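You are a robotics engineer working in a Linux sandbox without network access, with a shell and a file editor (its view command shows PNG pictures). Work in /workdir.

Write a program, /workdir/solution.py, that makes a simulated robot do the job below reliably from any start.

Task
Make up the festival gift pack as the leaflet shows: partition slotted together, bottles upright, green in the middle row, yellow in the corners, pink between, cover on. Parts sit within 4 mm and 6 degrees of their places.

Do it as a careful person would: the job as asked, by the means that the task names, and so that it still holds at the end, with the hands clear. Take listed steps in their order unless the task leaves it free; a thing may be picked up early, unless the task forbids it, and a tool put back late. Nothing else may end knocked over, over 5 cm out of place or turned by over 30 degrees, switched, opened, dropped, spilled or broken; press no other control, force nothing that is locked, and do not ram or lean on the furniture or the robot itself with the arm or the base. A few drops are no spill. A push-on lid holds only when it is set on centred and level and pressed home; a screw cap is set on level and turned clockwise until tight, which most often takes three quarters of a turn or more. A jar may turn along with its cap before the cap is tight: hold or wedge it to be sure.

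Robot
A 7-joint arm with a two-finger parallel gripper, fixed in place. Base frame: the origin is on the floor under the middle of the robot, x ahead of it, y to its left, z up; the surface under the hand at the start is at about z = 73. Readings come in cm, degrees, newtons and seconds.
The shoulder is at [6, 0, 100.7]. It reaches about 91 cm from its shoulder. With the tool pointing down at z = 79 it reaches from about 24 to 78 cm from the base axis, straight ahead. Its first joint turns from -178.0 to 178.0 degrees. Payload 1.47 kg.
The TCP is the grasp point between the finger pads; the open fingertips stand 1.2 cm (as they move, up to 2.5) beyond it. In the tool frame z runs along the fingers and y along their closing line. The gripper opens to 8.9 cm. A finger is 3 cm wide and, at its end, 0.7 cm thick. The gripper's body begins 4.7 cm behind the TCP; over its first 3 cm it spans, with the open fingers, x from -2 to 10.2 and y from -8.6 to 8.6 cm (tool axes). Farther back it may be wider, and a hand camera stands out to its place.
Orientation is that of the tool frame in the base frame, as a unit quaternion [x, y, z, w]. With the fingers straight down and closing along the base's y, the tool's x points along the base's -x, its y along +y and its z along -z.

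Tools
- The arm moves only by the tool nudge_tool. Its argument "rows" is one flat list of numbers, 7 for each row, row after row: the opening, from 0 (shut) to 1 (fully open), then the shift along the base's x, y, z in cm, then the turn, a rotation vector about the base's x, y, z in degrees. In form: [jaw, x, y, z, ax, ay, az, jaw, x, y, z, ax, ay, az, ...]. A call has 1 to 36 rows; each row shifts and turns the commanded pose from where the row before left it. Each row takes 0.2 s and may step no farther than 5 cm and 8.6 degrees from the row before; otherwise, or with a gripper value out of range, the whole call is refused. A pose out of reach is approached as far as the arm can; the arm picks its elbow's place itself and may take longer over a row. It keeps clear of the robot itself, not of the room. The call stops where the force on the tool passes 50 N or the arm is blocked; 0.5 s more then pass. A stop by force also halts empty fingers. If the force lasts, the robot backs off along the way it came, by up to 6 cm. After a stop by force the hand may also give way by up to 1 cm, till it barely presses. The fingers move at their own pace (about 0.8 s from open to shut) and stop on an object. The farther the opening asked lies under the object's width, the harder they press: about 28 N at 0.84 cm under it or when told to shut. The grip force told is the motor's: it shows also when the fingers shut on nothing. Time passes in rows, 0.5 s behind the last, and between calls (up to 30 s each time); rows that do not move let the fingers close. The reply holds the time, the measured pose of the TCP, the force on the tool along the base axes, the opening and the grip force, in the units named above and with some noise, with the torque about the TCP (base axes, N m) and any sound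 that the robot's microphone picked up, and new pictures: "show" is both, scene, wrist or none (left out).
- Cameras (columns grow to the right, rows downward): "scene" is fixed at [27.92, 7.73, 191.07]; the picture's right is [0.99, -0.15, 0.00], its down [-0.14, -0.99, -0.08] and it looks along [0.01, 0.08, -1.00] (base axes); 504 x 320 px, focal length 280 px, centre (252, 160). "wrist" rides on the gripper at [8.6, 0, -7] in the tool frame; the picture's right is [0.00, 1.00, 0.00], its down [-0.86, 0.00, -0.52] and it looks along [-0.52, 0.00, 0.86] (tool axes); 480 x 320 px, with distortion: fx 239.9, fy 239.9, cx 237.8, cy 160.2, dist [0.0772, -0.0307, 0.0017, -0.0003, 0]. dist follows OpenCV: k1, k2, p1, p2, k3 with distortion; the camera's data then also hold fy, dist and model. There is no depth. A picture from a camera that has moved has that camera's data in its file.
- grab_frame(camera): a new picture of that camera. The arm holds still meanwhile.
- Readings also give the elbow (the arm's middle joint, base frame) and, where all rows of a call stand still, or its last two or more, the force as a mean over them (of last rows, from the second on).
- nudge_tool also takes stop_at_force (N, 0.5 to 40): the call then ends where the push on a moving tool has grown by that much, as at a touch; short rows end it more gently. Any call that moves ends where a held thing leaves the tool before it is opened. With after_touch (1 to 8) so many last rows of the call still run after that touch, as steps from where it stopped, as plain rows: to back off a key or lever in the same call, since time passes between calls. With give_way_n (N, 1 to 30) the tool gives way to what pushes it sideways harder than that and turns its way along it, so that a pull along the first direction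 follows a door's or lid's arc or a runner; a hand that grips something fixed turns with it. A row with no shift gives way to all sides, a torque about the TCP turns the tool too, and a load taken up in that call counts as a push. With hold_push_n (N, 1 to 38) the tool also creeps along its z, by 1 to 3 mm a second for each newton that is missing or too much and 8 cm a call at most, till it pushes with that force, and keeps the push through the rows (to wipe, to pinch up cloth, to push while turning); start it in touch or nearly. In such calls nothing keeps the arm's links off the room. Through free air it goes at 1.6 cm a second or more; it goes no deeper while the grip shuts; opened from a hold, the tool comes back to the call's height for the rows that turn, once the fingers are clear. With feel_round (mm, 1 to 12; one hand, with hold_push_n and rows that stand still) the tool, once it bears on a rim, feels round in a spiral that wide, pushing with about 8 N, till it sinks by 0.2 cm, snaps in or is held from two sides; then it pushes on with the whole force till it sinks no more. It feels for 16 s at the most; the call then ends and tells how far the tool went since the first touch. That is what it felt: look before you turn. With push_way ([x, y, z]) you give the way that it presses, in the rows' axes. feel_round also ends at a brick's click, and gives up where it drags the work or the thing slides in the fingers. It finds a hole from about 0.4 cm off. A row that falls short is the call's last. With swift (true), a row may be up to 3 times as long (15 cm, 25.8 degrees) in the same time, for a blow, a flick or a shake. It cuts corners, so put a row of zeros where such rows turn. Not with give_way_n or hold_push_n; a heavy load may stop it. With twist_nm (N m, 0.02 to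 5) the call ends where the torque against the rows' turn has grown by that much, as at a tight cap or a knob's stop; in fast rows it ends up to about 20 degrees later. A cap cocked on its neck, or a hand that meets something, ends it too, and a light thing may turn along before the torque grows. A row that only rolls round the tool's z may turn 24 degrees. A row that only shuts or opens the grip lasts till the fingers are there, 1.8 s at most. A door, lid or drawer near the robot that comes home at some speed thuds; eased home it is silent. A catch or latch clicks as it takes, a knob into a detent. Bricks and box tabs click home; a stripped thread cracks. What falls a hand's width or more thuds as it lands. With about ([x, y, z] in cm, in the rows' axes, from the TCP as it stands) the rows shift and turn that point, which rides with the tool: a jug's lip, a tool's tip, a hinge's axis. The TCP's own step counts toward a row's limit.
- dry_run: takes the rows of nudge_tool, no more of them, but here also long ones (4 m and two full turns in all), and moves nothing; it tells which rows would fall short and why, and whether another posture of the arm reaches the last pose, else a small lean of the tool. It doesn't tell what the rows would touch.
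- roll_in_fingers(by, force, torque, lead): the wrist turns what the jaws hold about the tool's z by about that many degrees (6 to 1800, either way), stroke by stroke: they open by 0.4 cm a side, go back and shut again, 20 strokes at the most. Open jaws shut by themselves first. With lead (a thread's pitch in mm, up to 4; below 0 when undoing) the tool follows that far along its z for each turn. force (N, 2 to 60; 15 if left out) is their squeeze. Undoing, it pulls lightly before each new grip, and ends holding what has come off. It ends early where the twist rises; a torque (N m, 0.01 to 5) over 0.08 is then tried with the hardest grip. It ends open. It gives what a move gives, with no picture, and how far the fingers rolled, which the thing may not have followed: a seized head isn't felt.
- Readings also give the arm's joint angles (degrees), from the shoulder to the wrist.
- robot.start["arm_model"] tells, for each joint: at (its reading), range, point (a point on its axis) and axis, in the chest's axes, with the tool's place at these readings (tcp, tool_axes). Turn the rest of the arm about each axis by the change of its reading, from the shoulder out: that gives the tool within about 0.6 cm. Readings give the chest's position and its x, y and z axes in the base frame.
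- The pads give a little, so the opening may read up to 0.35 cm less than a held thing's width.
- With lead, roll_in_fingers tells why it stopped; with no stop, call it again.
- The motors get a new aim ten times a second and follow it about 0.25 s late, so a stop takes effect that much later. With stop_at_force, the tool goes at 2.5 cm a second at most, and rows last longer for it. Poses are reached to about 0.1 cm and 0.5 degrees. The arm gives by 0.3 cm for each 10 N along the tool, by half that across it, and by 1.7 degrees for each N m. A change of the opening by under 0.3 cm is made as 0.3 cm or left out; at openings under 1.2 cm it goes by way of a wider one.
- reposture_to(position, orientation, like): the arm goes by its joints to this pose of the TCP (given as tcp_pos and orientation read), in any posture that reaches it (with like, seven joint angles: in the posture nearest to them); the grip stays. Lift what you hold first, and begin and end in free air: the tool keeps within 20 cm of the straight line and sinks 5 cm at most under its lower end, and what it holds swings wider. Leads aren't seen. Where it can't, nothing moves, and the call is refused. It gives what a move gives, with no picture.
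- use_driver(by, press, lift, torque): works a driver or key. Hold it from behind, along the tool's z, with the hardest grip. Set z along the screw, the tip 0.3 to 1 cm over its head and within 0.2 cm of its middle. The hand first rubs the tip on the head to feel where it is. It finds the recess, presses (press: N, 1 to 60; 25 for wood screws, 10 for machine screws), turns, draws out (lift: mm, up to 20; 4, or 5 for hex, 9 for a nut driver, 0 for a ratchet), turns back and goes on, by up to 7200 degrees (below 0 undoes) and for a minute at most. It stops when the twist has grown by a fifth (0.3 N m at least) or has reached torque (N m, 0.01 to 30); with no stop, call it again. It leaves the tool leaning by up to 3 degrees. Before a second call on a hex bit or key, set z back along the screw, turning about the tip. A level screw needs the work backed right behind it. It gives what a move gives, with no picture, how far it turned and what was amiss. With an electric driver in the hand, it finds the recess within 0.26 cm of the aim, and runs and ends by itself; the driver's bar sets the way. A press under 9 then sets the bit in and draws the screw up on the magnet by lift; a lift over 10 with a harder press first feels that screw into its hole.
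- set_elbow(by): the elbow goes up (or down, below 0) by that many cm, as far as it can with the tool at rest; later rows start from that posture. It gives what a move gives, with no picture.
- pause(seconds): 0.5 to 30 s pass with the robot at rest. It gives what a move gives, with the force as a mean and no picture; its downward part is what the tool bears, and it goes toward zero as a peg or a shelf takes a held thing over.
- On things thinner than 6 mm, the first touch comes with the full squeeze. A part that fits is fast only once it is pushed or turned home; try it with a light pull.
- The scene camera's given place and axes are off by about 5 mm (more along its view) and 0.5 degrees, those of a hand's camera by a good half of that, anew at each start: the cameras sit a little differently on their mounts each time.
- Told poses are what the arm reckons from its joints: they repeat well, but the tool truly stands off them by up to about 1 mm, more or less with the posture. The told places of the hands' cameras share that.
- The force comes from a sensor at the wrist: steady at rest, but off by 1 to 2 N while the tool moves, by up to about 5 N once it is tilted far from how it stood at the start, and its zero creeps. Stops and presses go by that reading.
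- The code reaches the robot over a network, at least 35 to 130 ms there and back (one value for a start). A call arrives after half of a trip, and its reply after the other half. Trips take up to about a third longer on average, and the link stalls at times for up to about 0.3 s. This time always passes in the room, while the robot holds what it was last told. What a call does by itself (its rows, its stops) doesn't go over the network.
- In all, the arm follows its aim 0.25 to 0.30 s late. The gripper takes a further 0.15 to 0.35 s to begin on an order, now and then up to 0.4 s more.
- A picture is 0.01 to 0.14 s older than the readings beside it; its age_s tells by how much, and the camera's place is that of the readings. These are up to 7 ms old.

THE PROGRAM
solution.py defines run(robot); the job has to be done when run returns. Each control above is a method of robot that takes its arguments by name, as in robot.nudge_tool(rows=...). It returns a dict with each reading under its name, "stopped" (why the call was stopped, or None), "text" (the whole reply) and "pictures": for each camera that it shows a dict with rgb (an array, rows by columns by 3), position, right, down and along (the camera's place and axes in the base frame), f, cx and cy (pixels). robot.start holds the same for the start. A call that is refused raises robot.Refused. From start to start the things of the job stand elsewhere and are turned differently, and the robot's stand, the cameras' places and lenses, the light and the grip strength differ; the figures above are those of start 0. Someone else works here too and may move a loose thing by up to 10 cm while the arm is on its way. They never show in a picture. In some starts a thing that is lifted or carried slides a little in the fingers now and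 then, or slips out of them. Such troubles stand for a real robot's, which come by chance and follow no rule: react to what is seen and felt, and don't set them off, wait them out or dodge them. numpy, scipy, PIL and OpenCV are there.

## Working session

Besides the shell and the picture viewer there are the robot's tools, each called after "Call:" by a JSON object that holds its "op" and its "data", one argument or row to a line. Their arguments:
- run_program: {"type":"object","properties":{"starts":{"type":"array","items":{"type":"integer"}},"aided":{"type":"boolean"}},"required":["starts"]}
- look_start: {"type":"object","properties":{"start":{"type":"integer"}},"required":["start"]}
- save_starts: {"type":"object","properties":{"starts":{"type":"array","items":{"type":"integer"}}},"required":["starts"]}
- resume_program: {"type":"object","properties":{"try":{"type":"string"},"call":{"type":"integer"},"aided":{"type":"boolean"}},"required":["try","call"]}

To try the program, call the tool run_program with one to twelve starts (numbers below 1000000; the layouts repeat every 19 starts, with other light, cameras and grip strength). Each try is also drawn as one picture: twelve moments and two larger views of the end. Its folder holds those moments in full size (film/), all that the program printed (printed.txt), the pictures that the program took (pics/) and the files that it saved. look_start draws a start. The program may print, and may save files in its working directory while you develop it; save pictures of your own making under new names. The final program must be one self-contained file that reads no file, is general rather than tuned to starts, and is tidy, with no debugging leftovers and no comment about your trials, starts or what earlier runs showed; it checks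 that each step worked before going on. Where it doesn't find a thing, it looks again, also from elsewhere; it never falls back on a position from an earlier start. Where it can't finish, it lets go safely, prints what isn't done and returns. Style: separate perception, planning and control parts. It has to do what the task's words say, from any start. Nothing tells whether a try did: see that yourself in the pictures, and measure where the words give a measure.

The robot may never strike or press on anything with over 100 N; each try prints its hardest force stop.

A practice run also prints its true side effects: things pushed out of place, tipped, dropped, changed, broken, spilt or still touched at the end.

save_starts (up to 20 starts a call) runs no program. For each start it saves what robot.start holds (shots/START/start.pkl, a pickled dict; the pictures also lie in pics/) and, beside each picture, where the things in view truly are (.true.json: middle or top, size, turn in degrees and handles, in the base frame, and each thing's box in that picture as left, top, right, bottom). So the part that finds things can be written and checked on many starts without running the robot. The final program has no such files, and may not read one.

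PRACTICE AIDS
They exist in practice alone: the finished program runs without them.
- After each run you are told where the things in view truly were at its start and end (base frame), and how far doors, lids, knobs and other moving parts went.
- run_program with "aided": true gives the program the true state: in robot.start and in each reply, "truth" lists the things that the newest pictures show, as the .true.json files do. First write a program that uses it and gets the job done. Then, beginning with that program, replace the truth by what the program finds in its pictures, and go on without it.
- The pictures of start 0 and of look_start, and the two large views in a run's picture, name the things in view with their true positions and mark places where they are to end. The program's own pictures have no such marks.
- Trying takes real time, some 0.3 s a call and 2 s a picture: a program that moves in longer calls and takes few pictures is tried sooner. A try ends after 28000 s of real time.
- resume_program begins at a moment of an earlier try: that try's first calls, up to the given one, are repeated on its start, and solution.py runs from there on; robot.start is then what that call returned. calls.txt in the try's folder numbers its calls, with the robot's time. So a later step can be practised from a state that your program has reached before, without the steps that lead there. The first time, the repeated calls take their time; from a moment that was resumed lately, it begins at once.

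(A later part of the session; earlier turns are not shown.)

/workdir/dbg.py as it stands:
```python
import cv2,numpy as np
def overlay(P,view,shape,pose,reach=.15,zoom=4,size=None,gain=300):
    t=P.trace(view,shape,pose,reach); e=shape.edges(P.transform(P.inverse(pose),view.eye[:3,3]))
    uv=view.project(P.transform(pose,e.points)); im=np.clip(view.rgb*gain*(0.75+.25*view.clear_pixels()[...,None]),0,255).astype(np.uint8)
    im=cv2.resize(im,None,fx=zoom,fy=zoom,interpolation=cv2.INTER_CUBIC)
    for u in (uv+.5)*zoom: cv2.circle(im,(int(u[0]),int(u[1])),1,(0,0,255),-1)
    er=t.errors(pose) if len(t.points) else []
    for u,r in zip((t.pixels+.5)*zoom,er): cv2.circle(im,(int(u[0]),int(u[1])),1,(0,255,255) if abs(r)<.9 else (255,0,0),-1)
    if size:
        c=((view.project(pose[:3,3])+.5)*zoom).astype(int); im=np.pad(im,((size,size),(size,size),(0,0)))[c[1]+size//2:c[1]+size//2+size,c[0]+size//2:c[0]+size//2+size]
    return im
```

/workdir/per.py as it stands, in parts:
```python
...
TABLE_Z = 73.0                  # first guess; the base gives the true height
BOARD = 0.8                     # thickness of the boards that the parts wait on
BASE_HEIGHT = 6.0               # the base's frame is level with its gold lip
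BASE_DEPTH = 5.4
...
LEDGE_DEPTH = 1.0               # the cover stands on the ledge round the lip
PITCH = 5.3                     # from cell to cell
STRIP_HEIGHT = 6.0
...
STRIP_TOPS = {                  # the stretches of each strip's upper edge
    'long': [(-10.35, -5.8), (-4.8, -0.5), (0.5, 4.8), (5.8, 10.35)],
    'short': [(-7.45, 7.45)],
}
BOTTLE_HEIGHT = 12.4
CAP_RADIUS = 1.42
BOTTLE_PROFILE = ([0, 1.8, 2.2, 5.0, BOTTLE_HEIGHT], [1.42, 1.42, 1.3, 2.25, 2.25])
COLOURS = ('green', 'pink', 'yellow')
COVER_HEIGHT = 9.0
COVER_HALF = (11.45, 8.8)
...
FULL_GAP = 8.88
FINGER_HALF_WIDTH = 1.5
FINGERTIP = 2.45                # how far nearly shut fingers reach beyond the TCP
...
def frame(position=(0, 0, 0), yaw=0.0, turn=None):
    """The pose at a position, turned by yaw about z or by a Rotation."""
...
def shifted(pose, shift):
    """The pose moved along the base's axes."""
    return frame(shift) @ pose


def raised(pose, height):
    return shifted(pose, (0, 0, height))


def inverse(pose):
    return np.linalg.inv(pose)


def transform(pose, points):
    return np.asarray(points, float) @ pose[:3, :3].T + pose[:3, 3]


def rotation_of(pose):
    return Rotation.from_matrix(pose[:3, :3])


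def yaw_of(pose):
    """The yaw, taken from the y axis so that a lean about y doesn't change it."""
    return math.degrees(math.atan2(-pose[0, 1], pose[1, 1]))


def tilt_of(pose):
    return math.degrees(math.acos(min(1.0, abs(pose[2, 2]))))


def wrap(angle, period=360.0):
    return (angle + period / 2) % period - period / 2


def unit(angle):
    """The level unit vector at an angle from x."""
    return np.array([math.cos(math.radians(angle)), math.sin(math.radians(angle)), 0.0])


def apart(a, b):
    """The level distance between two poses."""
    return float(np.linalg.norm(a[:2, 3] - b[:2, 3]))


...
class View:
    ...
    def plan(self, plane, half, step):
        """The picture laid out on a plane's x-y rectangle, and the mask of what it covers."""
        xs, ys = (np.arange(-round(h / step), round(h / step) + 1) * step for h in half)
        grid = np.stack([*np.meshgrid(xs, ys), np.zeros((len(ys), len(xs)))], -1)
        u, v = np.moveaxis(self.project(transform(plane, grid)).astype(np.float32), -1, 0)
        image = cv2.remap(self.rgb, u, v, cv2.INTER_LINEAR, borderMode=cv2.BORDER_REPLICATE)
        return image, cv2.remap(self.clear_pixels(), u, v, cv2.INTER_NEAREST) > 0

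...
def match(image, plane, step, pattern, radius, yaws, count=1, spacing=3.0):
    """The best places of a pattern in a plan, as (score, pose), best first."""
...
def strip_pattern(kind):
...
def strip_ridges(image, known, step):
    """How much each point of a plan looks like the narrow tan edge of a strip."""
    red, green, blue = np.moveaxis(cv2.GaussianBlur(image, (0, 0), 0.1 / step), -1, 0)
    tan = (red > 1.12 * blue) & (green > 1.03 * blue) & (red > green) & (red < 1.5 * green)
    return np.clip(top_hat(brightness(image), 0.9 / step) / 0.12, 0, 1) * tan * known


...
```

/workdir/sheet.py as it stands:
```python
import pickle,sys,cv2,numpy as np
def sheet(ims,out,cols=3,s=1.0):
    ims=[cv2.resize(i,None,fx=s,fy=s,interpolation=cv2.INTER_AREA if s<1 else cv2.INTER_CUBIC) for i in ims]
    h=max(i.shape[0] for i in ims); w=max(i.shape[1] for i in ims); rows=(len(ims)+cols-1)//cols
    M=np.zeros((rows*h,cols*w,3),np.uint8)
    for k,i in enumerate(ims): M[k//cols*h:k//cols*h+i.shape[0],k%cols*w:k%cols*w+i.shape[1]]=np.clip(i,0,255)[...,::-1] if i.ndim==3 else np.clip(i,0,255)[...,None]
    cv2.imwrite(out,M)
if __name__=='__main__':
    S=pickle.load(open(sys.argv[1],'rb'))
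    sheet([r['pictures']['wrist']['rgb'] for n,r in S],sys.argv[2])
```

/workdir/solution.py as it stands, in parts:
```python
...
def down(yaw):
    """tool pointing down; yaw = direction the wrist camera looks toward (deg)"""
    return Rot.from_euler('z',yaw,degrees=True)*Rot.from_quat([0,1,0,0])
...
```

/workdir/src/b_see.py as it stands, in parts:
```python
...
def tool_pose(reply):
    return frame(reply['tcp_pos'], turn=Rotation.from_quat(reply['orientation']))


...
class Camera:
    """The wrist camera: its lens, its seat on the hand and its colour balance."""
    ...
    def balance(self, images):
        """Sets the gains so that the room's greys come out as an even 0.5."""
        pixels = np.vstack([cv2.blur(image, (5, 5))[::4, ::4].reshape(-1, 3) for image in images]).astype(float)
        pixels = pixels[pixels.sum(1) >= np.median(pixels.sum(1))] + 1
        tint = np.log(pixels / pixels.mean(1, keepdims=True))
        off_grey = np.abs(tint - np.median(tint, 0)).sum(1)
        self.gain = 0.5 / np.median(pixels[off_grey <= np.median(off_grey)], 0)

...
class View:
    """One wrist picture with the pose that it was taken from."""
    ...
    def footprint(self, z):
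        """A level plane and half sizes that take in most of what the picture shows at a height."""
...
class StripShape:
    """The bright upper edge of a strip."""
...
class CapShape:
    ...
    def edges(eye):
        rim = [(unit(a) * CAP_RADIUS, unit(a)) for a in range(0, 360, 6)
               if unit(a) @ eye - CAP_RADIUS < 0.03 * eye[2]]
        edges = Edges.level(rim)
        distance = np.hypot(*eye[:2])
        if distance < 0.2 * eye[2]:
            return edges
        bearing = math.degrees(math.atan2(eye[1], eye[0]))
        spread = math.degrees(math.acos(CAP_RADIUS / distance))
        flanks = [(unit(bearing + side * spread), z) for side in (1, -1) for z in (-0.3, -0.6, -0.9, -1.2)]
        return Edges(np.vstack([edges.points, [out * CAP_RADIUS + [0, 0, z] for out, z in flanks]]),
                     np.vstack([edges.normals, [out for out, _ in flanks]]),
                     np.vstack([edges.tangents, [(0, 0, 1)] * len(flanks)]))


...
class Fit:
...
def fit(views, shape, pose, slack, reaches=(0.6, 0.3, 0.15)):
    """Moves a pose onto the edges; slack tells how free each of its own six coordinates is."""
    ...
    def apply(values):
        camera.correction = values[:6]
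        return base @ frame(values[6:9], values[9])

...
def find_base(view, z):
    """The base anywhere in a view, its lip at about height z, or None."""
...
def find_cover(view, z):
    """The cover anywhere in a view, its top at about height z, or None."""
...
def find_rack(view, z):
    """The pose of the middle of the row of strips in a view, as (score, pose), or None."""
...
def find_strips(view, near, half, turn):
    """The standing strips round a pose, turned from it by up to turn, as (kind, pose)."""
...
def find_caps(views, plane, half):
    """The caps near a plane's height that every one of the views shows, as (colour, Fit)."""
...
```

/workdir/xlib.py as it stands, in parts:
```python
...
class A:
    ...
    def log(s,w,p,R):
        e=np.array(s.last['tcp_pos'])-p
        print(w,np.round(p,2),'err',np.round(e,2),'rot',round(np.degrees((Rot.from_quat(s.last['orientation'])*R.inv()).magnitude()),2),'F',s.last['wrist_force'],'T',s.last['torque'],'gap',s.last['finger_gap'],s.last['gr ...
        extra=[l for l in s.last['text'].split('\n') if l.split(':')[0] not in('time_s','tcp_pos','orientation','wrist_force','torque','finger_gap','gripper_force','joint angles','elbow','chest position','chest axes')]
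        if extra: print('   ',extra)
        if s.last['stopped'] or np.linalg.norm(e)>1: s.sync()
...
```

View /workdir/v/a.png

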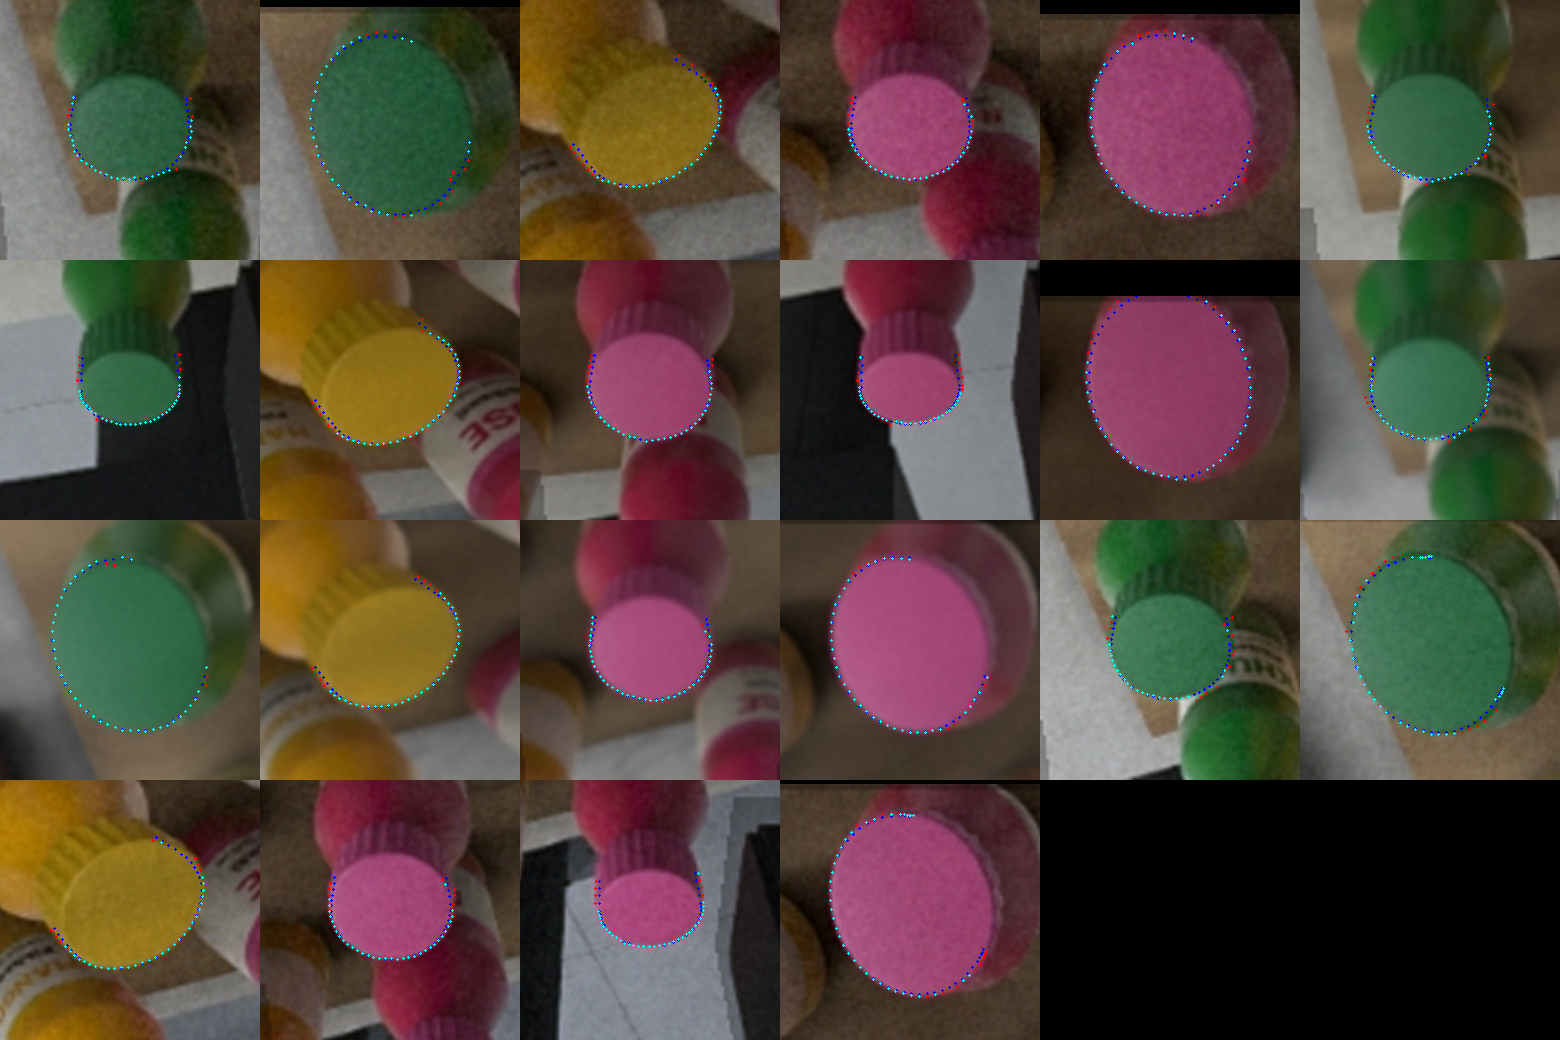

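```bash
cd /workdir && python - <<'E'
s=open('src/b_see.py').read()
s=s.replace("for side in (1, -1) for z in (-0.3, -0.6, -0.9, -1.2)]","for side in (1, -1) for z in (-0.5, -0.8, -1.1, -1.4)]")
s=s.replace("[out * CAP_RADIUS + [0, 0, z] for out, z in flanks]","[out * CAP_GRIP / 2 + [0, 0, z] for out, z in flanks]")
open('src/b_see.py','w').write(s)
s=open('src/a_head.py').read()
s=s.replace("CAP_RADIUS = 1.42\n","CAP_RADIUS = 1.42               # of its flat top\nCAP_GRIP = 3.02                 # across its ribs\n").replace("[1.42, 1.42, 1.3, 2.25, 2.25]","[1.5, 1.5, 1.3, 2.25, 2.25]")
open('src/a_head.py','w').write(s)
E
cat > src/c_plan.py <<'E'
# =============================================================================
# Planning: where the parts go and how the hand gets them there
# =============================================================================
@dataclass
class Place:
    """Where a part ends up, in the base's frame."""
    kind: str
    pose: np.ndarray


def partition_places():
    top = STRIP_HEIGHT - BASE_DEPTH
    return ([Place('long', frame((0, side * PITCH / 2, top))) for side in (1, -1)]
            + [Place('short', frame((k * PITCH, 0, top), 90)) for k in (0, 1, -1)])


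def bottle_places():
    def cells(colour, columns, rows):
        return [Place(colour, frame((c * PITCH, r * PITCH, BOTTLE_HEIGHT - BASE_DEPTH))) for r in rows for c in columns]
    return (cells('green', (-0.5, 0.5, -1.5, 1.5), (0,))
            + cells('pink', (-0.5, 0.5), (1, -1))
            + cells('yellow', (-1.5, 1.5), (1, -1)))


def cover_place():
    return Place('cover', frame((0, 0, COVER_HEIGHT - LEDGE_DEPTH)))


def hand(position, heading, lean=0.0):
    """A pose of the tool with the fingers down.

    The camera looks along the heading; a lean swings the fingertips toward the camera's side.
    """
    turn = Rotation.from_euler('ZY', [heading, lean], degrees=True) * Rotation.from_quat([0, 1, 0, 0])
    return frame(position, turn=turn)


class Planner:
    """Poses and paths that suit the arm."""

    def __init__(self, start):
        model = start['arm_model']
        chest = np.array(start['chest position'], float)
        self.angles = np.array(model['at'], float)
        self.axes = np.array(model['axis'], float)
        self.points = np.array(model['point'], float) + chest
        self.tool = frame(np.array(model['tcp']) + chest, turn=Rotation.from_matrix(np.transpose(model['tool_axes'])))
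        self.shoulder, elbow, wrist = self.points[[1, 3, 5]]
        self.arm_length = np.linalg.norm(elbow - self.shoulder) + np.linalg.norm(wrist - elbow)
        x, y, z = transform(inverse(self.tool), wrist)
        self.wrist_back, self.wrist_side = -z, math.hypot(x, y)

    def bearing(self, position):
        return math.degrees(math.atan2(position[1] - self.shoulder[1], position[0] - self.shoulder[0]))

    def radius(self, position):
        return math.hypot(*(position[:2] - self.shoulder[:2]))

    def around(self, bearing, radius, z):
        return np.array([*self.shoulder[:2], z]) + radius * unit(bearing)

    def homeward(self, position):
        """The heading at which the camera looks back at the robot and the last joint is centred."""
        return self.bearing(position) + 180

    def twist(self, pose):
        return wrap(yaw_of(pose) - self.homeward(pose[:3, 3]))

    def spare_reach(self, pose):
        """How far the arm is from being stretched out."""
        flange = transform(pose, (0, 0, -self.wrist_back)) - self.shoulder
        along = flange @ pose[:3, 2]
        across = math.sqrt(flange @ flange - along ** 2)
        return self.arm_length - math.hypot(along, across - self.wrist_side)

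    def strain(self, poses):
        """How badly a set of poses suits the arm; 0 is best."""
        return max(10 * max(0.0, 4.0 - self.spare_reach(p)) + 0.03 * abs(self.twist(p))
                   + max(0.0, abs(self.twist(p)) - 120) for p in poses)

    def forward(self, angles):
        pose = self.tool
        for point, axis, change in list(zip(self.points, self.axes, angles - self.angles))[::-1]:
            pose = frame(point, turn=Rotation.from_rotvec(axis * change, degrees=True)) @ frame(-point) @ pose
        return pose

    def posture(self, pose):
        """Joint angles for a pose, with the elbow up."""
        def errors(angles):
            miss = inverse(pose) @ self.forward(angles)
            return np.r_[miss[:3, 3], 20 * rotation_of(miss).as_rotvec(), 0.05 * angles[2]]
        guess = [self.bearing(pose[:3, 3]), 10, 0, 100, 0, 70, -self.twist(pose)]
        return least_squares(errors, guess, ftol=1e-3, max_nfev=15).x

    def looking_at(self, camera, point, distance, heading, lean):
        """The tool's pose that puts a point in the middle of the picture."""
        pose = hand((0, 0, 0), heading, lean)
        return shifted(pose, point - transform(pose @ camera.mount, (0, 0, distance)))

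    def within_reach(self, pose):
        """The pose, drawn toward the robot as far as the arm needs."""
        while self.spare_reach(pose) < 1.5 and self.radius(pose[:3, 3]) > 35:
            pose = shifted(pose, -unit(self.bearing(pose[:3, 3])))
        return pose

    def swing(self, start, goal, pace):
        """An eased path round the robot's axis that keeps the last joint within its range."""
        def parts(pose):
            position = pose[:3, 3]
            lean = (rotation_of(pose) * rotation_of(hand((0, 0, 0), yaw_of(pose))).inv()).as_rotvec(degrees=True)
            lean = Rotation.from_euler('z', -yaw_of(pose), degrees=True).apply(lean)
            return np.r_[self.bearing(position), self.radius(position), position[2], self.twist(pose), lean]

        def pose_at(values):
            position = self.around(*values[:3])
            lean = frame(turn=Rotation.from_rotvec(values[4:], degrees=True))
            return frame(position, self.homeward(position) + values[3]) @ lean @ hand((0, 0, 0), 0)

        first, change = parts(start), parts(goal) - parts(start)
        length = np.linalg.norm([math.radians(change[0]) * max(first[1], first[1] + change[1]), *change[1:3]])
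        turn = np.linalg.norm([change[0] + change[3], *change[4:]])
        return [pose_at(first + change * share) for share in eased(max(length / pace, turn / 5.0))]


def eased(count):
    """Shares of a way, in at least count steps, that begin and end slowly."""
    t = np.linspace(0, 1, max(1, math.ceil(count)) + 1)[1:]
    return t * t * (3 - 2 * t)


def between(start, goal, shares):
    turn = (rotation_of(goal) * rotation_of(start).inv()).as_rotvec()
    return [frame(start[:3, 3] + share * (goal[:3, 3] - start[:3, 3]),
                  turn=Rotation.from_rotvec(share * turn) * rotation_of(start)) for share in shares]


def separation(start, goal):
    """The distance and the angle between two poses."""
    return (np.linalg.norm(goal[:3, 3] - start[:3, 3]),
            math.degrees((rotation_of(goal) * rotation_of(start).inv()).magnitude()))


def straight(start, goal, pace):
    """An eased straight path; pace is the mean length of a step."""
    length, turn = separation(start, goal)
    return between(start, goal, eased(max(length / pace, turn / 5.0)))


def steady(start, goal, pace, turn_pace=8.0):
    """A straight path in even steps."""
    length, turn = separation(start, goal)
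    count = max(1, math.ceil(max(length / pace, turn / turn_pace)))
    return between(start, goal, np.arange(1, count + 1) / count)


def grip_pose(part, heading, lean, depth):
    """The tool's pose with the middle of the fingertips depth under a part's top."""
    pose = hand(part[:3, 3] - [0, 0, depth], heading, lean)
    return pose @ frame((0, 0, -FINGERTIP))


E
cat > src/d_ctl.py <<'E'
# =============================================================================
# Control: the arm
# =============================================================================
class GiveUp(Exception):
    """The job can't be carried on."""


class Arm:
    """Moves the tool along paths and keeps the latest readings."""

    def __init__(self, robot, camera, planner):
        self.robot, self.camera, self.planner = robot, camera, planner
        self.reply = robot.start
        self.opening = self.gap

    @property
    def pose(self):
        return tool_pose(self.reply)

    @property
    def gap(self):
        return self.reply['finger_gap']

    def follow(self, path, opening=None, rest=0, look=False, **options):
        """Runs through a path's poses, then stands for rest rows. Tells whether nothing stopped it."""
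        if opening is not None:
            self.opening = opening
        jaw = min(1.0, self.opening / FULL_GAP)
        path = list(path) + [path[-1]] * rest
        while path:
            rows, last = [], self.pose
            while path and len(rows) < 36:
                step = steady(last, path[0], 4.9, 8.5)[0]
                turn = (rotation_of(step) * rotation_of(last).inv()).as_rotvec(degrees=True)
                rows.append([jaw, *(step[:3, 3] - last[:3, 3]), *turn])
                last = step
                if np.allclose(step, path[0], atol=1e-6):
                    path.pop(0)
            if look and not path:
                options['show'] = 'wrist'
            self.reply = self.robot.nudge_tool(rows=[float(v) for row in rows for v in row], **options)
            if self.reply['stopped']:
                return False
        return True

    def glide(self, goal, pace=2.5, **options):
        return self.follow(straight(self.pose, goal, pace), **options)

    def swing(self, goal, pace=2.8, **options):
        return self.follow(self.planner.swing(self.pose, goal, pace), **options)

    def feel(self, goal, force, pace=0.4, **options):
        """Creeps toward a goal. Tells whether it touched something on the way."""
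        return not self.follow(steady(self.pose, goal, pace), stop_at_force=force, **options)

    def set_fingers(self, opening, rest=3, **options):
        return self.follow([self.pose], opening, rest=rest, **options)

    def travel(self, goal):
        """Takes the empty hand through free air, and brings the elbow back up."""
        try:
            self.reply = self.robot.reposture_to(position=goal[:3, 3].tolist(),
                                                 orientation=rotation_of(goal).as_quat().tolist(),
                                                 like=self.planner.posture(goal).tolist())
        except self.robot.Refused:
            self.swing(goal)

    def view(self):
        """What the wrist camera sees now."""
        if 'wrist' not in self.reply.get('pictures', {}):
            self.follow([self.pose], rest=1, look=True)
        return View(self.camera, self.reply)

    def view_from(self, goal, opening=None, pace=2.8):
        self.swing(goal, pace, opening=opening, rest=2, look=True)
        return self.view()


# =============================================================================
# Control: the job
# =============================================================================
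def note(*words):
    pass


class Job:
    def __init__(self, robot):
        self.camera = Camera(robot.start)
        self.planner = Planner(robot.start)
        self.arm = Arm(robot, self.camera, self.planner)
        self.table = TABLE_Z
        self.base = self.rack = self.cover = self.crate = None
        self.waiting = []       # (colour, pose) of the bottles that stand outside the base
        self.packed = []        # the places of the bottles in the base

    # ---- looking -------------------------------------------------------------
    def above(self, position, height, distance, heading=None, lean=29.0):
        point = np.array([*position[:2], self.table + height])
        heading = self.planner.homeward(point) if heading is None else heading
        return self.planner.within_reach(self.planner.looking_at(self.camera, point, distance, heading, lean))

    def view_from(self, pose, opening=None):
        view = self.arm.view_from(pose, opening)
        view.blockers = self.bottles()
        return view

    def bottles(self):
        return [pose for _, pose in self.waiting] + [self.base @ place.pose for place in self.packed]

    def survey(self):
        self.arm.glide(raised(self.arm.pose, max(0.0, self.table + 39 - self.arm.pose[2, 3])), opening=FULL_GAP)
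        views, caps, rack = [], [], None
        for bearing in (40, 0, 80, -40, 20, 60, 120, -20, 100):
            pose = self.above(self.planner.around(bearing, 56, 0), 0, 54)
            self.arm.travel(pose)
            views.append(self.view_from(pose))
            self.camera.balance([view.raw for view in views])
            view = views[-1]
            if self.base is None and (found := find_base(view, self.table + BASE_HEIGHT)):
                self.base = found.pose
            if self.cover is None and (found := find_cover(view, self.table + BOARD + COVER_HEIGHT)):
                self.cover = found.pose
            found = find_rack(view, self.table + BOARD + STRIP_HEIGHT)
            if found and found[0] > 0.5 and (rack is None or found[0] > rack[0]):
                rack = found
            caps += [f.pose[:3, 3] for _, f in find_caps([view], *view.footprint(self.table + BOARD + BOTTLE_HEIGHT))]
            if len(views) >= 3 and self.base is not None and self.cover is not None and rack and len(caps) >= 10:
                self.rack, self.crate = rack[1], np.median(caps, 0)
                return
        raise GiveUp('not all of the parts could be found')

    def calibrate(self):
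        views = []
        centre = self.base[:3, 3]
        for twist, lean, distance, aside in ((0, 0, 33, 0), (80, 0, 33, 7), (80, 29, 29, -7), (0, 29, 27, 0),
                                             (-80, 29, 29, 7), (-80, 0, 33, -7), (0, 15, 34, 9)):
            heading = self.planner.homeward(centre) + twist
            views.append(self.view_from(self.above(centre + aside * unit(heading + 90), BASE_HEIGHT, distance, heading, lean)))
        found = calibrate(self.camera, views, self.base)
        note('calibrated', self.camera.correction, found)
        self.base = found.pose
        self.table = self.base[2, 3] - BASE_HEIGHT

    def count_bottles(self):
        height = BOARD + BOTTLE_HEIGHT
        side = unit(self.planner.bearing(self.crate) + 90)
        self.arm.travel(self.above(self.crate - 4 * side, height, 38))
        views = [self.view_from(self.above(self.crate + k * side, height, 38), FULL_GAP) for k in (-4, 4)]
        for view in views:
            view.blockers = []
        caps = find_caps(views, frame((*self.crate[:2], self.table + height)), (28, 28))
        self.waiting = [(colour, found.pose) for colour, found in caps]
        note('bottles', [(c, f.pose[:3, 3], round(f.support, 2)) for c, f in caps])

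    def check_base(self, view):
        found = fit([view], BaseShape, self.base, (0.5, 0.5, 0, 0, 0, 2))
        note('base', found)
        if found.support < 0.5 or found.matches < 30:
            found = find_base(view, self.base[2, 3])
            note('base again', found)
            if not found:
                raise GiveUp('the base is lost')
            turn = 180 * round(wrap(yaw_of(found.pose) - yaw_of(self.base)) / 180)
            found = fit([view], BaseShape, frame((*found.pose[:2, 3], self.base[2, 3]), yaw_of(found.pose) + turn), (0.5, 0.5, 0, 0, 0, 2))
        self.base = found.pose

    # ---- picking -------------------------------------------------------------
    def choose_grip(self, part, headings, leans, depth, lift):
        options = [(lean, grip_pose(part, heading, lean, depth)) for heading in headings for lean in leans]
        return min(options, key=lambda o: 0.15 * abs(o[0]) + self.planner.strain([o[1], raised(o[1], lift)]))

    def pick_strip(self, kind):
        top = BOARD + STRIP_HEIGHT
        heading = yaw_of(self.rack) + 180 * round(wrap(self.planner.homeward(self.rack[:3, 3]) - yaw_of(self.rack)) / 180)
        pose = self.above(self.rack[:3, 3], top, 24, heading)
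        self.arm.travel(raised(pose, 7))
        view = self.view_from(pose, FULL_GAP)
        strips = find_strips(view, frame((*self.rack[:2, 3], self.table + top), heading), (6, 6), 6)
        note('strips', [(k, p[:3, 3], yaw_of(p)) for k, p in strips])
        strips = [p for k, p in strips if k == kind]
        if not strips:
            raise GiveUp('no strip')
        part = max(strips, key=lambda p: apart(p, self.cover))
        view = self.view_from(self.above(part[:3, 3], top, 21, yaw_of(part)))
        found = fit([view], StripShape(kind), part, (0.5, 0.5, 0, 0, 0, 2), (0.3, 0.15))
        note('strip', found)
        part = found.pose
        beside = transform(inverse(self.cover), part[:3, 3])
        tight = abs(beside[1]) - COVER_HALF[1] < 3.2
        depth = 1.15 if tight else 1.6
        lean, grip = self.choose_grip(part, [yaw_of(part), yaw_of(part) + 180], (0, 8, 16, 24, -8, -16, -24), depth, 8)
        away = self.cover[:3, 1] * np.sign(beside[1]) * (0.25 if tight else 0)
        view = self.view_from(shifted(grip, away + [0, 0, depth + 1.5 + (3 if tight else 0)]), 1.4)
        found = fit([view], StripShape(kind), part, (0.1, 0.3, 0, 0, 0, 0.5), (0.3, 0.15))
        note('strip hover', lean, found)
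        part = found.pose
        grip = grip_pose(part, yaw_of(grip), lean, depth)
        if self.arm.feel(shifted(grip, away), 5.0):
            note('touched')
            self.arm.glide(raised(self.arm.pose, 12))
            return None
        self.arm.follow([grip], 0.0, rest=4, look=True)
        held = inverse(self.arm.pose) @ part
        note('gripped', self.arm.gap)
        self.arm.follow(straight(self.arm.pose, shifted(self.arm.pose, away + [0, 0, 7.5]), 1.0), rest=2, look=True)
        return held

    def pick_bottle(self, colour):
        height = BOARD + BOTTLE_HEIGHT
        choices = [k for k, (c, _) in enumerate(self.waiting) if c == colour]
        if not choices:
            raise GiveUp('no bottle')
        _, part = self.waiting.pop(min(choices, key=lambda k: apart(self.waiting[k][1], self.base)))
        depth = 1.9
        lean, grip = self.choose_grip(part, [self.planner.homeward(part[:3, 3])], (0, 6, 12, 18, 24, 30), depth, 13.5)
        first = shifted(grip, 5 * unit(yaw_of(grip)) + [0, 0, 11])
        self.arm.travel(first)
        views = [self.view_from(first, 4.8), self.view_from(raised(grip, depth + 2.0))]
        found = fit(views, CapShape, part, (0.5, 0.5, 0.5, 0, 0, 0), (0.4, 0.2, 0.1))
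        note('cap', lean, found)
        if found.support < 0.6:
            self.arm.glide(raised(self.arm.pose, 10))
            self.count_bottles()
            return None
        part = found.pose
        grip = grip_pose(part, yaw_of(grip), lean, depth)
        if self.arm.feel(grip, 5.0):
            note('touched')
            self.arm.glide(raised(self.arm.pose, 12))
            return None
        self.arm.follow([grip], 0.0, rest=4, look=True)
        held = inverse(self.arm.pose) @ part
        note('gripped', self.arm.gap)
        self.arm.follow(straight(self.arm.pose, raised(self.arm.pose, 13.5), 1.5), rest=2, look=True)
        return held

    def pick_cover(self):
        top = BOARD + COVER_HEIGHT
        pose = self.above(self.cover[:3, 3], top, 26)
        self.arm.travel(raised(pose, 4))
        view = self.view_from(pose, FULL_GAP)
        found = find_cover(view, self.table + top)
        note('cover', found)
        part = fit([view], CoverShape, found.pose, (0.5, 0.5, 0.3, 0, 0, 2)).pose
        depth = -0.9
        lean, grip = self.choose_grip(part, [yaw_of(part) + 36 * k for k in range(10)], (0, 6, 12, 18, 24, 30, 36), depth, 5)
        view = self.view_from(raised(grip, 4.5), 6.0)
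        found = fit([view], CoverShape, part, (0.3, 0.3, 0.3, 0, 0, 1))
        note('cover hover', lean, found)
        part = found.pose
        grip = grip_pose(part, yaw_of(grip), lean, -0.3 - FINGER_HALF_WIDTH * math.sin(math.radians(lean)))
        if self.arm.feel(grip, 5.0):
            note('touched')
            self.arm.glide(raised(self.arm.pose, 12))
            return None
        self.arm.follow([grip], 0.0, rest=4, look=True)
        held = inverse(self.arm.pose) @ part
        note('gripped', self.arm.gap)
        self.arm.follow(straight(self.arm.pose, raised(self.arm.pose, 4), 1.0), rest=2, look=True)
        position = self.arm.pose[:3, 3]
        inner = self.planner.around(self.planner.bearing(position), min(self.planner.radius(position), 56), position[2] + 10.5)
        self.arm.swing(shifted(self.arm.pose, inner - position), 2.0, rest=2, look=True)
        return held

    # ---- placing -------------------------------------------------------------
    def place(self, place, held, height, opening):
        if place.kind in COLOURS:
            seat = self.base @ place.pose
            turns = [self.planner.homeward(seat[:3, 3]) - yaw_of(seat @ inverse(held))]
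        else:
            turns = [0, 180]
        turn = min(turns, key=lambda t: self.planner.strain([self.base @ place.pose @ frame(yaw=t) @ inverse(held)]))

        def goal():
            return self.base @ place.pose @ frame(yaw=turn) @ inverse(held)

        carry = self.table + 14.3 + height - (self.base @ place.pose)[2, 3]
        over = raised(goal(), carry)
        if self.arm.pose[2, 3] < over[2, 3] - 1:
            self.arm.glide(self.planner.within_reach(raised(self.arm.pose, over[2, 3] - self.arm.pose[2, 3])), 2.0)
        eye = (over @ self.camera.mount)[:3, 3]
        station = self.base[:3, 3] - 11 * unit(yaw_of(over)) * (1 - tilt_of(over) / 35) - eye
        station[2] = max(0.0, self.table + 34 - eye[2])
        view = self.view_from(shifted(over, station))
        if place.kind in COLOURS:
            view.blockers.append(view.tool @ held)
        self.check_base(view)
        entry = {'long': 5.4, 'short': 6.0, 'cover': 8.0}.get(place.kind, 6.0)
        self.arm.follow(self.planner.swing(self.arm.pose, raised(goal(), carry), 2.0)
                        + straight(raised(goal(), carry), raised(goal(), entry + 0.8), 2.0), rest=2, look=True)
        note('over', (inverse(goal()) @ self.arm.pose)[:3, 3])
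        touched = self.arm.follow(steady(self.arm.pose, raised(goal(), entry + 0.6), 0.3)
                                  + steady(raised(goal(), entry + 0.6), raised(goal(), 0.6), 0.45)
                                  + steady(raised(goal(), 0.6), raised(goal(), -0.6), 0.2), stop_at_force=6.0)
        left = self.arm.pose[2, 3] - goal()[2, 3]
        note('seated', not touched, self.arm.pose[:3, 3] - goal()[:3, 3], self.arm.reply['wrist_force'], self.arm.reply['torque'])
        self.arm.view()
        if left > 1.5:
            raise GiveUp('jam')
        self.arm.set_fingers(opening)
        self.arm.glide(raised(self.arm.pose, 7), 1.5, rest=2, look=True)
        self.arm.glide(raised(self.arm.pose, self.table + 27 - self.arm.pose[2, 3]))

    def run(self):
        self.survey()
        self.calibrate()
        for place in partition_places():
            held = None
            for _ in range(3):
                if held is None:
                    held = self.pick_strip(place.kind)
            self.place(place, held, STRIP_HEIGHT, 1.8)
        self.count_bottles()
        for place in bottle_places():
            held = None
            for _ in range(3):
                if held is None:
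                    held = self.pick_bottle(place.kind)
            self.place(place, held, BOTTLE_HEIGHT, 4.6)
            self.packed.append(place)
        held = self.pick_cover()
        self.place(cover_place(), held, COVER_HEIGHT, 6.0)


def run(robot):
    try:
        Job(robot).run()
    except GiveUp as trouble:
        print('Not done:', trouble)
E
cat > src/z_dev.py <<'E'


# ---- development wrapper ----
import pickle, traceback
np.set_printoptions(suppress=True, linewidth=220, precision=2)
_LOG = []; _CALLS = []
def _fmt(w):
    if isinstance(w, Fit):
        return f"[{w.pose[:3,3]} yaw {yaw_of(w.pose):.1f} tilt {tilt_of(w.pose):.1f} sup {w.support:.2f} n {w.matches} sd {np.round(w.doubt,3)}]"
    if isinstance(w, np.ndarray) and w.shape == (4, 4):
        return f"<{w[:3,3]} yaw {yaw_of(w):.1f} tilt {tilt_of(w):.1f}>"
    if isinstance(w, (float, np.floating)): return f"{w:.2f}"
    if isinstance(w, (list, tuple)): return '(' + ' '.join(_fmt(x) for x in w) + ')'
    return str(w)
def note(*words):
    _LOG.append(f"#{len(_CALLS)} " + ' '.join(_fmt(w) for w in words))
class _Spy:
    def __init__(s, robot): s._r = robot; s.start = robot.start; s.Refused = robot.Refused
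    def __getattr__(s, name):
        f = getattr(s._r, name)
        def g(**k):
            try: r = f(**k)
            except s.Refused as e:
                _LOG.append(f"   REFUSED {name} {e}"); raise
            _CALLS.append((name, k, r))
            extra = [l for l in r['text'].split('\n') if l.split(':')[0] not in ('time_s','tcp_pos','orientation','wrist_force','torque','finger_gap','gripper_force','joint angles','elbow','chest position','chest axes','mean force',"joints allow a turn about the tool's z of")]
            if extra or r['stopped']: _LOG.append(f"   #{len(_CALLS)} t={r['time_s']} {r['tcp_pos']} gap {r['finger_gap']} stop={r['stopped']} {extra}")
            return r
        return g
_run = run
def run(robot):
    try: _run(_Spy(robot))
    except Exception: 
        _LOG.append(traceback.format_exc()); print(traceback.format_exc()[-600:])
    open('log.txt', 'w').write('\n'.join(_LOG) + '\n')
    pickle.dump((robot.start, _CALLS), open('calls.pkl', 'wb'))
    print(len(_CALLS), 'calls')
E
cat > build.sh <<'E'
#!/bin/bash
cd /workdir; cat src/a_head.py src/b_see.py src/c_plan.py src/d_ctl.py > per.py; cat per.py src/z_dev.py > solution.py; python -c "import solution"
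E
chmod +x build.sh; ./build.sh
```

```text
(no output)
```

Call:
{"op": "run_program", "data": {
  "starts": [0,1],
  "aided": true
}}

```text
start 0: the program ran to its end; ended at 52 s after 16 calls; force stops 0; side effects: none; picture: runs/007_start0/film.png
truly, at the start (base frame, cm): gift pack base middle [31.3, 34.1, 76.0], turned 71.0 degrees; gift pack cover middle [16.3, 65.4, 79.5], turned -38.0 degrees; long partition strip middle [8.3, 55.0, 76.8], turned -38.0 degrees; long partition strip middle [9.7, 56.8, 76.8], turned -38.0 degrees; short partition strip middle [4.1, 49.6, 76.8], turned -38.0 degrees; short partition strip middle [5.5, 51.4, 76.8], turned -38.0 degrees; short partition strip middle [6.9, 53.2, 76.8], turned -38.0 degrees; mango sherbet bottle middle [49.2, 1.7, 80.0], turned 72.0 degrees; rose sherbet bottle middle [54.8, -4.0, 80.0], turned 63.0 degrees; rose sherbet bottle middle [60.3, 1.3, 80.0], turned 45.0 degrees; mango sherbet bottle middle [54.6, 7.0, 80.0], turned 54.0 degrees; khus sherbet bottle middle [41.6, 7.7, 80.0], turned -62.0 degrees; khus sherbet bottle middle [48.9, 14.6, 80.0], turned 51.0 degrees; khus sherbet bottle middle [54.5, 18.0, 80.0], turned 45.0 degrees; khus sherbet bottle middle [59.9, 23.4, 80.0], turned 27.0 degrees; mango sherbet bottle middle [60.1, 12.3, 80.0], turned 36.0 degrees
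truly, at the end (base frame, cm): gift pack base middle [31.3, 34.1, 76.0], turned 71.0 degrees; gift pack cover middle [16.3, 65.4, 79.5], turned -38.0 degrees; long partition strip middle [8.3, 55.0, 76.8], turned -38.0 degrees; long partition strip middle [9.7, 56.8, 76.8], turned -38.0 degrees; short partition strip middle [4.1, 49.6, 76.8], turned -38.0 degrees; short partition strip middle [5.5, 51.4, 76.8], turned -38.0 degrees; short partition strip middle [6.9, 53.2, 76.8], turned -38.0 degrees; mango sherbet bottle middle [49.2, 1.7, 80.0], turned 72.0 degrees; rose sherbet bottle middle [54.8, -4.0, 80.0], turned 63.0 degrees; rose sherbet bottle middle [60.3, 1.3, 80.0], turned 45.0 degrees; mango sherbet bottle middle [54.6, 7.0, 80.0], turned 54.0 degrees; khus sherbet bottle middle [41.6, 7.7, 80.0], turned -62.0 degrees; khus sherbet bottle middle [48.9, 14.6, 80.0], turned 51.0 degrees; khus sherbet bottle middle [54.5, 18.0, 80.0], turned 45.0 degrees; khus sherbet bottle middle [59.9, 23.4, 80.0], turned 27.0 degrees; mango sherbet bottle middle [60.1, 12.3, 80.0], turned 36.0 degrees
Not done: no strip
16 calls

start 1: the program ran to its end; ended at 53 s after 16 calls; force stops 0; side effects: none; picture: runs/007_start1/film.png
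truly, at the start (base frame, cm): gift pack base middle [30.6, 48.5, 76.0], turned -130.0 degrees; gift pack cover middle [13.9, 79.0, 79.5], turned -44.0 degrees; long partition strip middle [4.9, 69.5, 76.8], turned -44.0 degrees; long partition strip middle [6.5, 71.2, 76.8], turned -44.0 degrees; short partition strip middle [0.1, 64.5, 76.8], turned -44.0 degrees; short partition strip middle [1.7, 66.2, 76.8], turned -44.0 degrees; short partition strip middle [3.3, 67.9, 76.8], turned -44.0 degrees; mango sherbet bottle middle [45.9, 14.9, 80.0], turned 66.0 degrees; rose sherbet bottle middle [52.5, 8.5, 80.0], turned -124.0 degrees; rose sherbet bottle middle [56.8, 13.4, 80.0], turned 39.0 degrees; mango sherbet bottle middle [51.8, 19.7, 80.0], turned 48.0 degrees; khus sherbet bottle middle [40.9, 21.2, 80.0], turned 12.0 degrees; khus sherbet bottle middle [46.8, 25.9, 80.0], turned 57.0 degrees; khus sherbet bottle middle [52.8, 30.6, 80.0], turned 39.0 degrees; khus sherbet bottle middle [58.7, 35.4, 80.0], turned 21.0 degrees; mango sherbet bottle middle [57.8, 24.4, 80.0], turned 30.0 degrees
truly, at the end (base frame, cm): gift pack base middle [30.6, 48.5, 76.0], turned -130.0 degrees; gift pack cover middle [13.9, 79.0, 79.5], turned -44.0 degrees; long partition strip middle [4.9, 69.5, 76.8], turned -44.0 degrees; long partition strip middle [6.5, 71.2, 76.8], turned -44.0 degrees; short partition strip middle [0.1, 64.5, 76.8], turned -44.0 degrees; short partition strip middle [1.7, 66.2, 76.8], turned -44.0 degrees; short partition strip middle [3.3, 67.9, 76.8], turned -44.0 degrees; mango sherbet bottle middle [45.9, 14.9, 80.0], turned 66.0 degrees; rose sherbet bottle middle [52.5, 8.5, 80.0], turned -124.0 degrees; rose sherbet bottle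 middle [56.8, 13.4, 80.0], turned 39.0 degrees; mango sherbet bottle middle [51.8, 19.7, 80.0], turned 48.0 degrees; khus sherbet bottle middle [40.9, 21.2, 80.0], turned 12.0 degrees; khus sherbet bottle middle [46.8, 25.9, 80.0], turned 57.0 degrees; khus sherbet bottle middle [52.8, 30.6, 80.0], turned 39.0 degrees; khus sherbet bottle middle [58.7, 35.4, 80.0], turned 21.0 degrees; mango sherbet bottle middle [57.8, 24.4, 80.0], turned 30.0 degrees
Not done: no strip
16 calls
```

```bash
cd /workdir && cat runs/007_start*/log.txt; cat > L.py <<'E'
import pickle,re,numpy as np,cv2
import per as P
from per import *
from dbg import overlay
from sheet import sheet
np.set_printoptions(suppress=True,linewidth=200,precision=2)
class Run:
    def __init__(s,name):
        s.d='/workdir/runs/'+name; s.start,s.calls=pickle.load(open(s.d+'/calls.pkl','rb')); s.log=open(s.d+'/log.txt').read().split('\n')
        s.cam=Camera(s.start); s.pics=[k+1 for k,c in enumerate(s.calls) if 'wrist' in c[2].get('pictures',{})]
        s.cam.balance([s.view(k).raw for k in s.pics[:3]])
        for l in s.log:
            if 'calibrated' in l: s.cam.correction=np.array(re.search(r'\[(.*?)\]',l).group(1).split(),float)
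    def r(s,k): return s.calls[k-1][2]
    def view(s,k): return View(s.cam,s.r(k))
    def at(s,word): return [int(l.split()[0][1:]) for l in s.log if l.startswith('#') and (l.split(' ',1)[1]+' ').startswith(word+' ')]
    def truth(s,k,name=''): return [t for t in s.r(k).get('truth',[]) if name in t['name']]
E
cat > t6.py <<'E'
from L import *
ims=[]
for n in ('007_start0','007_start1'):
    R=Run(n); v=R.view(16); t=R.truth(16,'short')[2]; near=frame((*t['centre'][:2],79.8),yaw_of(v.tool))
    im,kn=v.plan(near,(17.5,17.5),.1); r=strip_ridges(im,kn,.1); ims+=[v.rgb*300,im*300,r*255]
    for kind in STRIP_TOPS: print([(round(a,2),transform(inverse(near),p[:3,3])[:2]) for a,p in match(r,near,.1,strip_pattern(kind),11.5,np.arange(-6,6.1,1.5),count=8,spacing=1.5)])
sheet(ims,'v/a.png',3)
E
python t6.py
```

```text
#14 calibrated [ 0.47  0.1   0.05 -0.08  0.05  0.08] [[31.24 34.19 79.04] yaw -109.2 tilt 0.0 sup 0.97 n 1642 sd [0.   0.   0.01 0.   0.   0.02]]
#16 strips ((short [ 5.51 51.41 79.84] -38.43) (short [ 6.99 53.05 79.84] -38.43) (short [10.31 53.3  79.84] -36.93) (short [11.75 55.22 79.84] -38.43))
#14 calibrated [ 0.06 -0.41  0.27 -0.06 -0.25  0.14] [[30.44 48.56 78.99] yaw -130.3 tilt 0.0 sup 0.95 n 1634 sd [0.   0.   0.01 0.   0.   0.03]]
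#16 strips ((short [ 3.18 67.87 79.79] -42.74) (short [ 1.69 66.11 79.79] -44.24) (short [ 6.66 67.65 79.79] -42.74) (short [ 8.14 69.41 79.79] -42.74))
[(0.82, array([0. , 2.2])), (0.78, array([0. , 4.6])), (0.68, array([-1.6,  2.2])), (0.67, array([1.6, 2.2])), (0.64, array([ 2.7, -2.4])), (0.63, array([-5.5,  2.3])), (0.63, array([ 2.7, -0.1])), (0.63, array([-3.1,  2.3]))]
[(0.91, array([0.1, 0. ])), (0.91, array([ 0. , -2.3])), (0.82, array([-1.5,  0. ])), (0.82, array([2.4, 2.2])), (0.81, array([-1.6, -2.3])), (0.8, array([ 1.6, -0.1])), (0.8, array([ 1.6, -2.3])), (0.79, array([-2.6,  2.2]))]
[(0.84, array([-0.1,  4.5])), (0.82, array([0. , 2.2])), (0.68, array([1.5, 2.1])), (0.67, array([-1.6,  2.2])), (0.66, array([1.4, 4.4])), (0.65, array([5.3, 4.4])), (0.64, array([-5.5,  4.5])), (0.64, array([5.4, 2.1]))]
[(0.93, array([-0.1, -0.1])), (0.89, array([ 0. , -2.4])), (0.85, array([2.7, 2.1])), (0.83, array([2.7, 4.4])), (0.81, array([ 1.5, -0.1])), (0.8, array([-1.7, -0.1])), (0.79, array([-2.7,  2.2])), (0.79, array([-2.7,  4.5]))]
```

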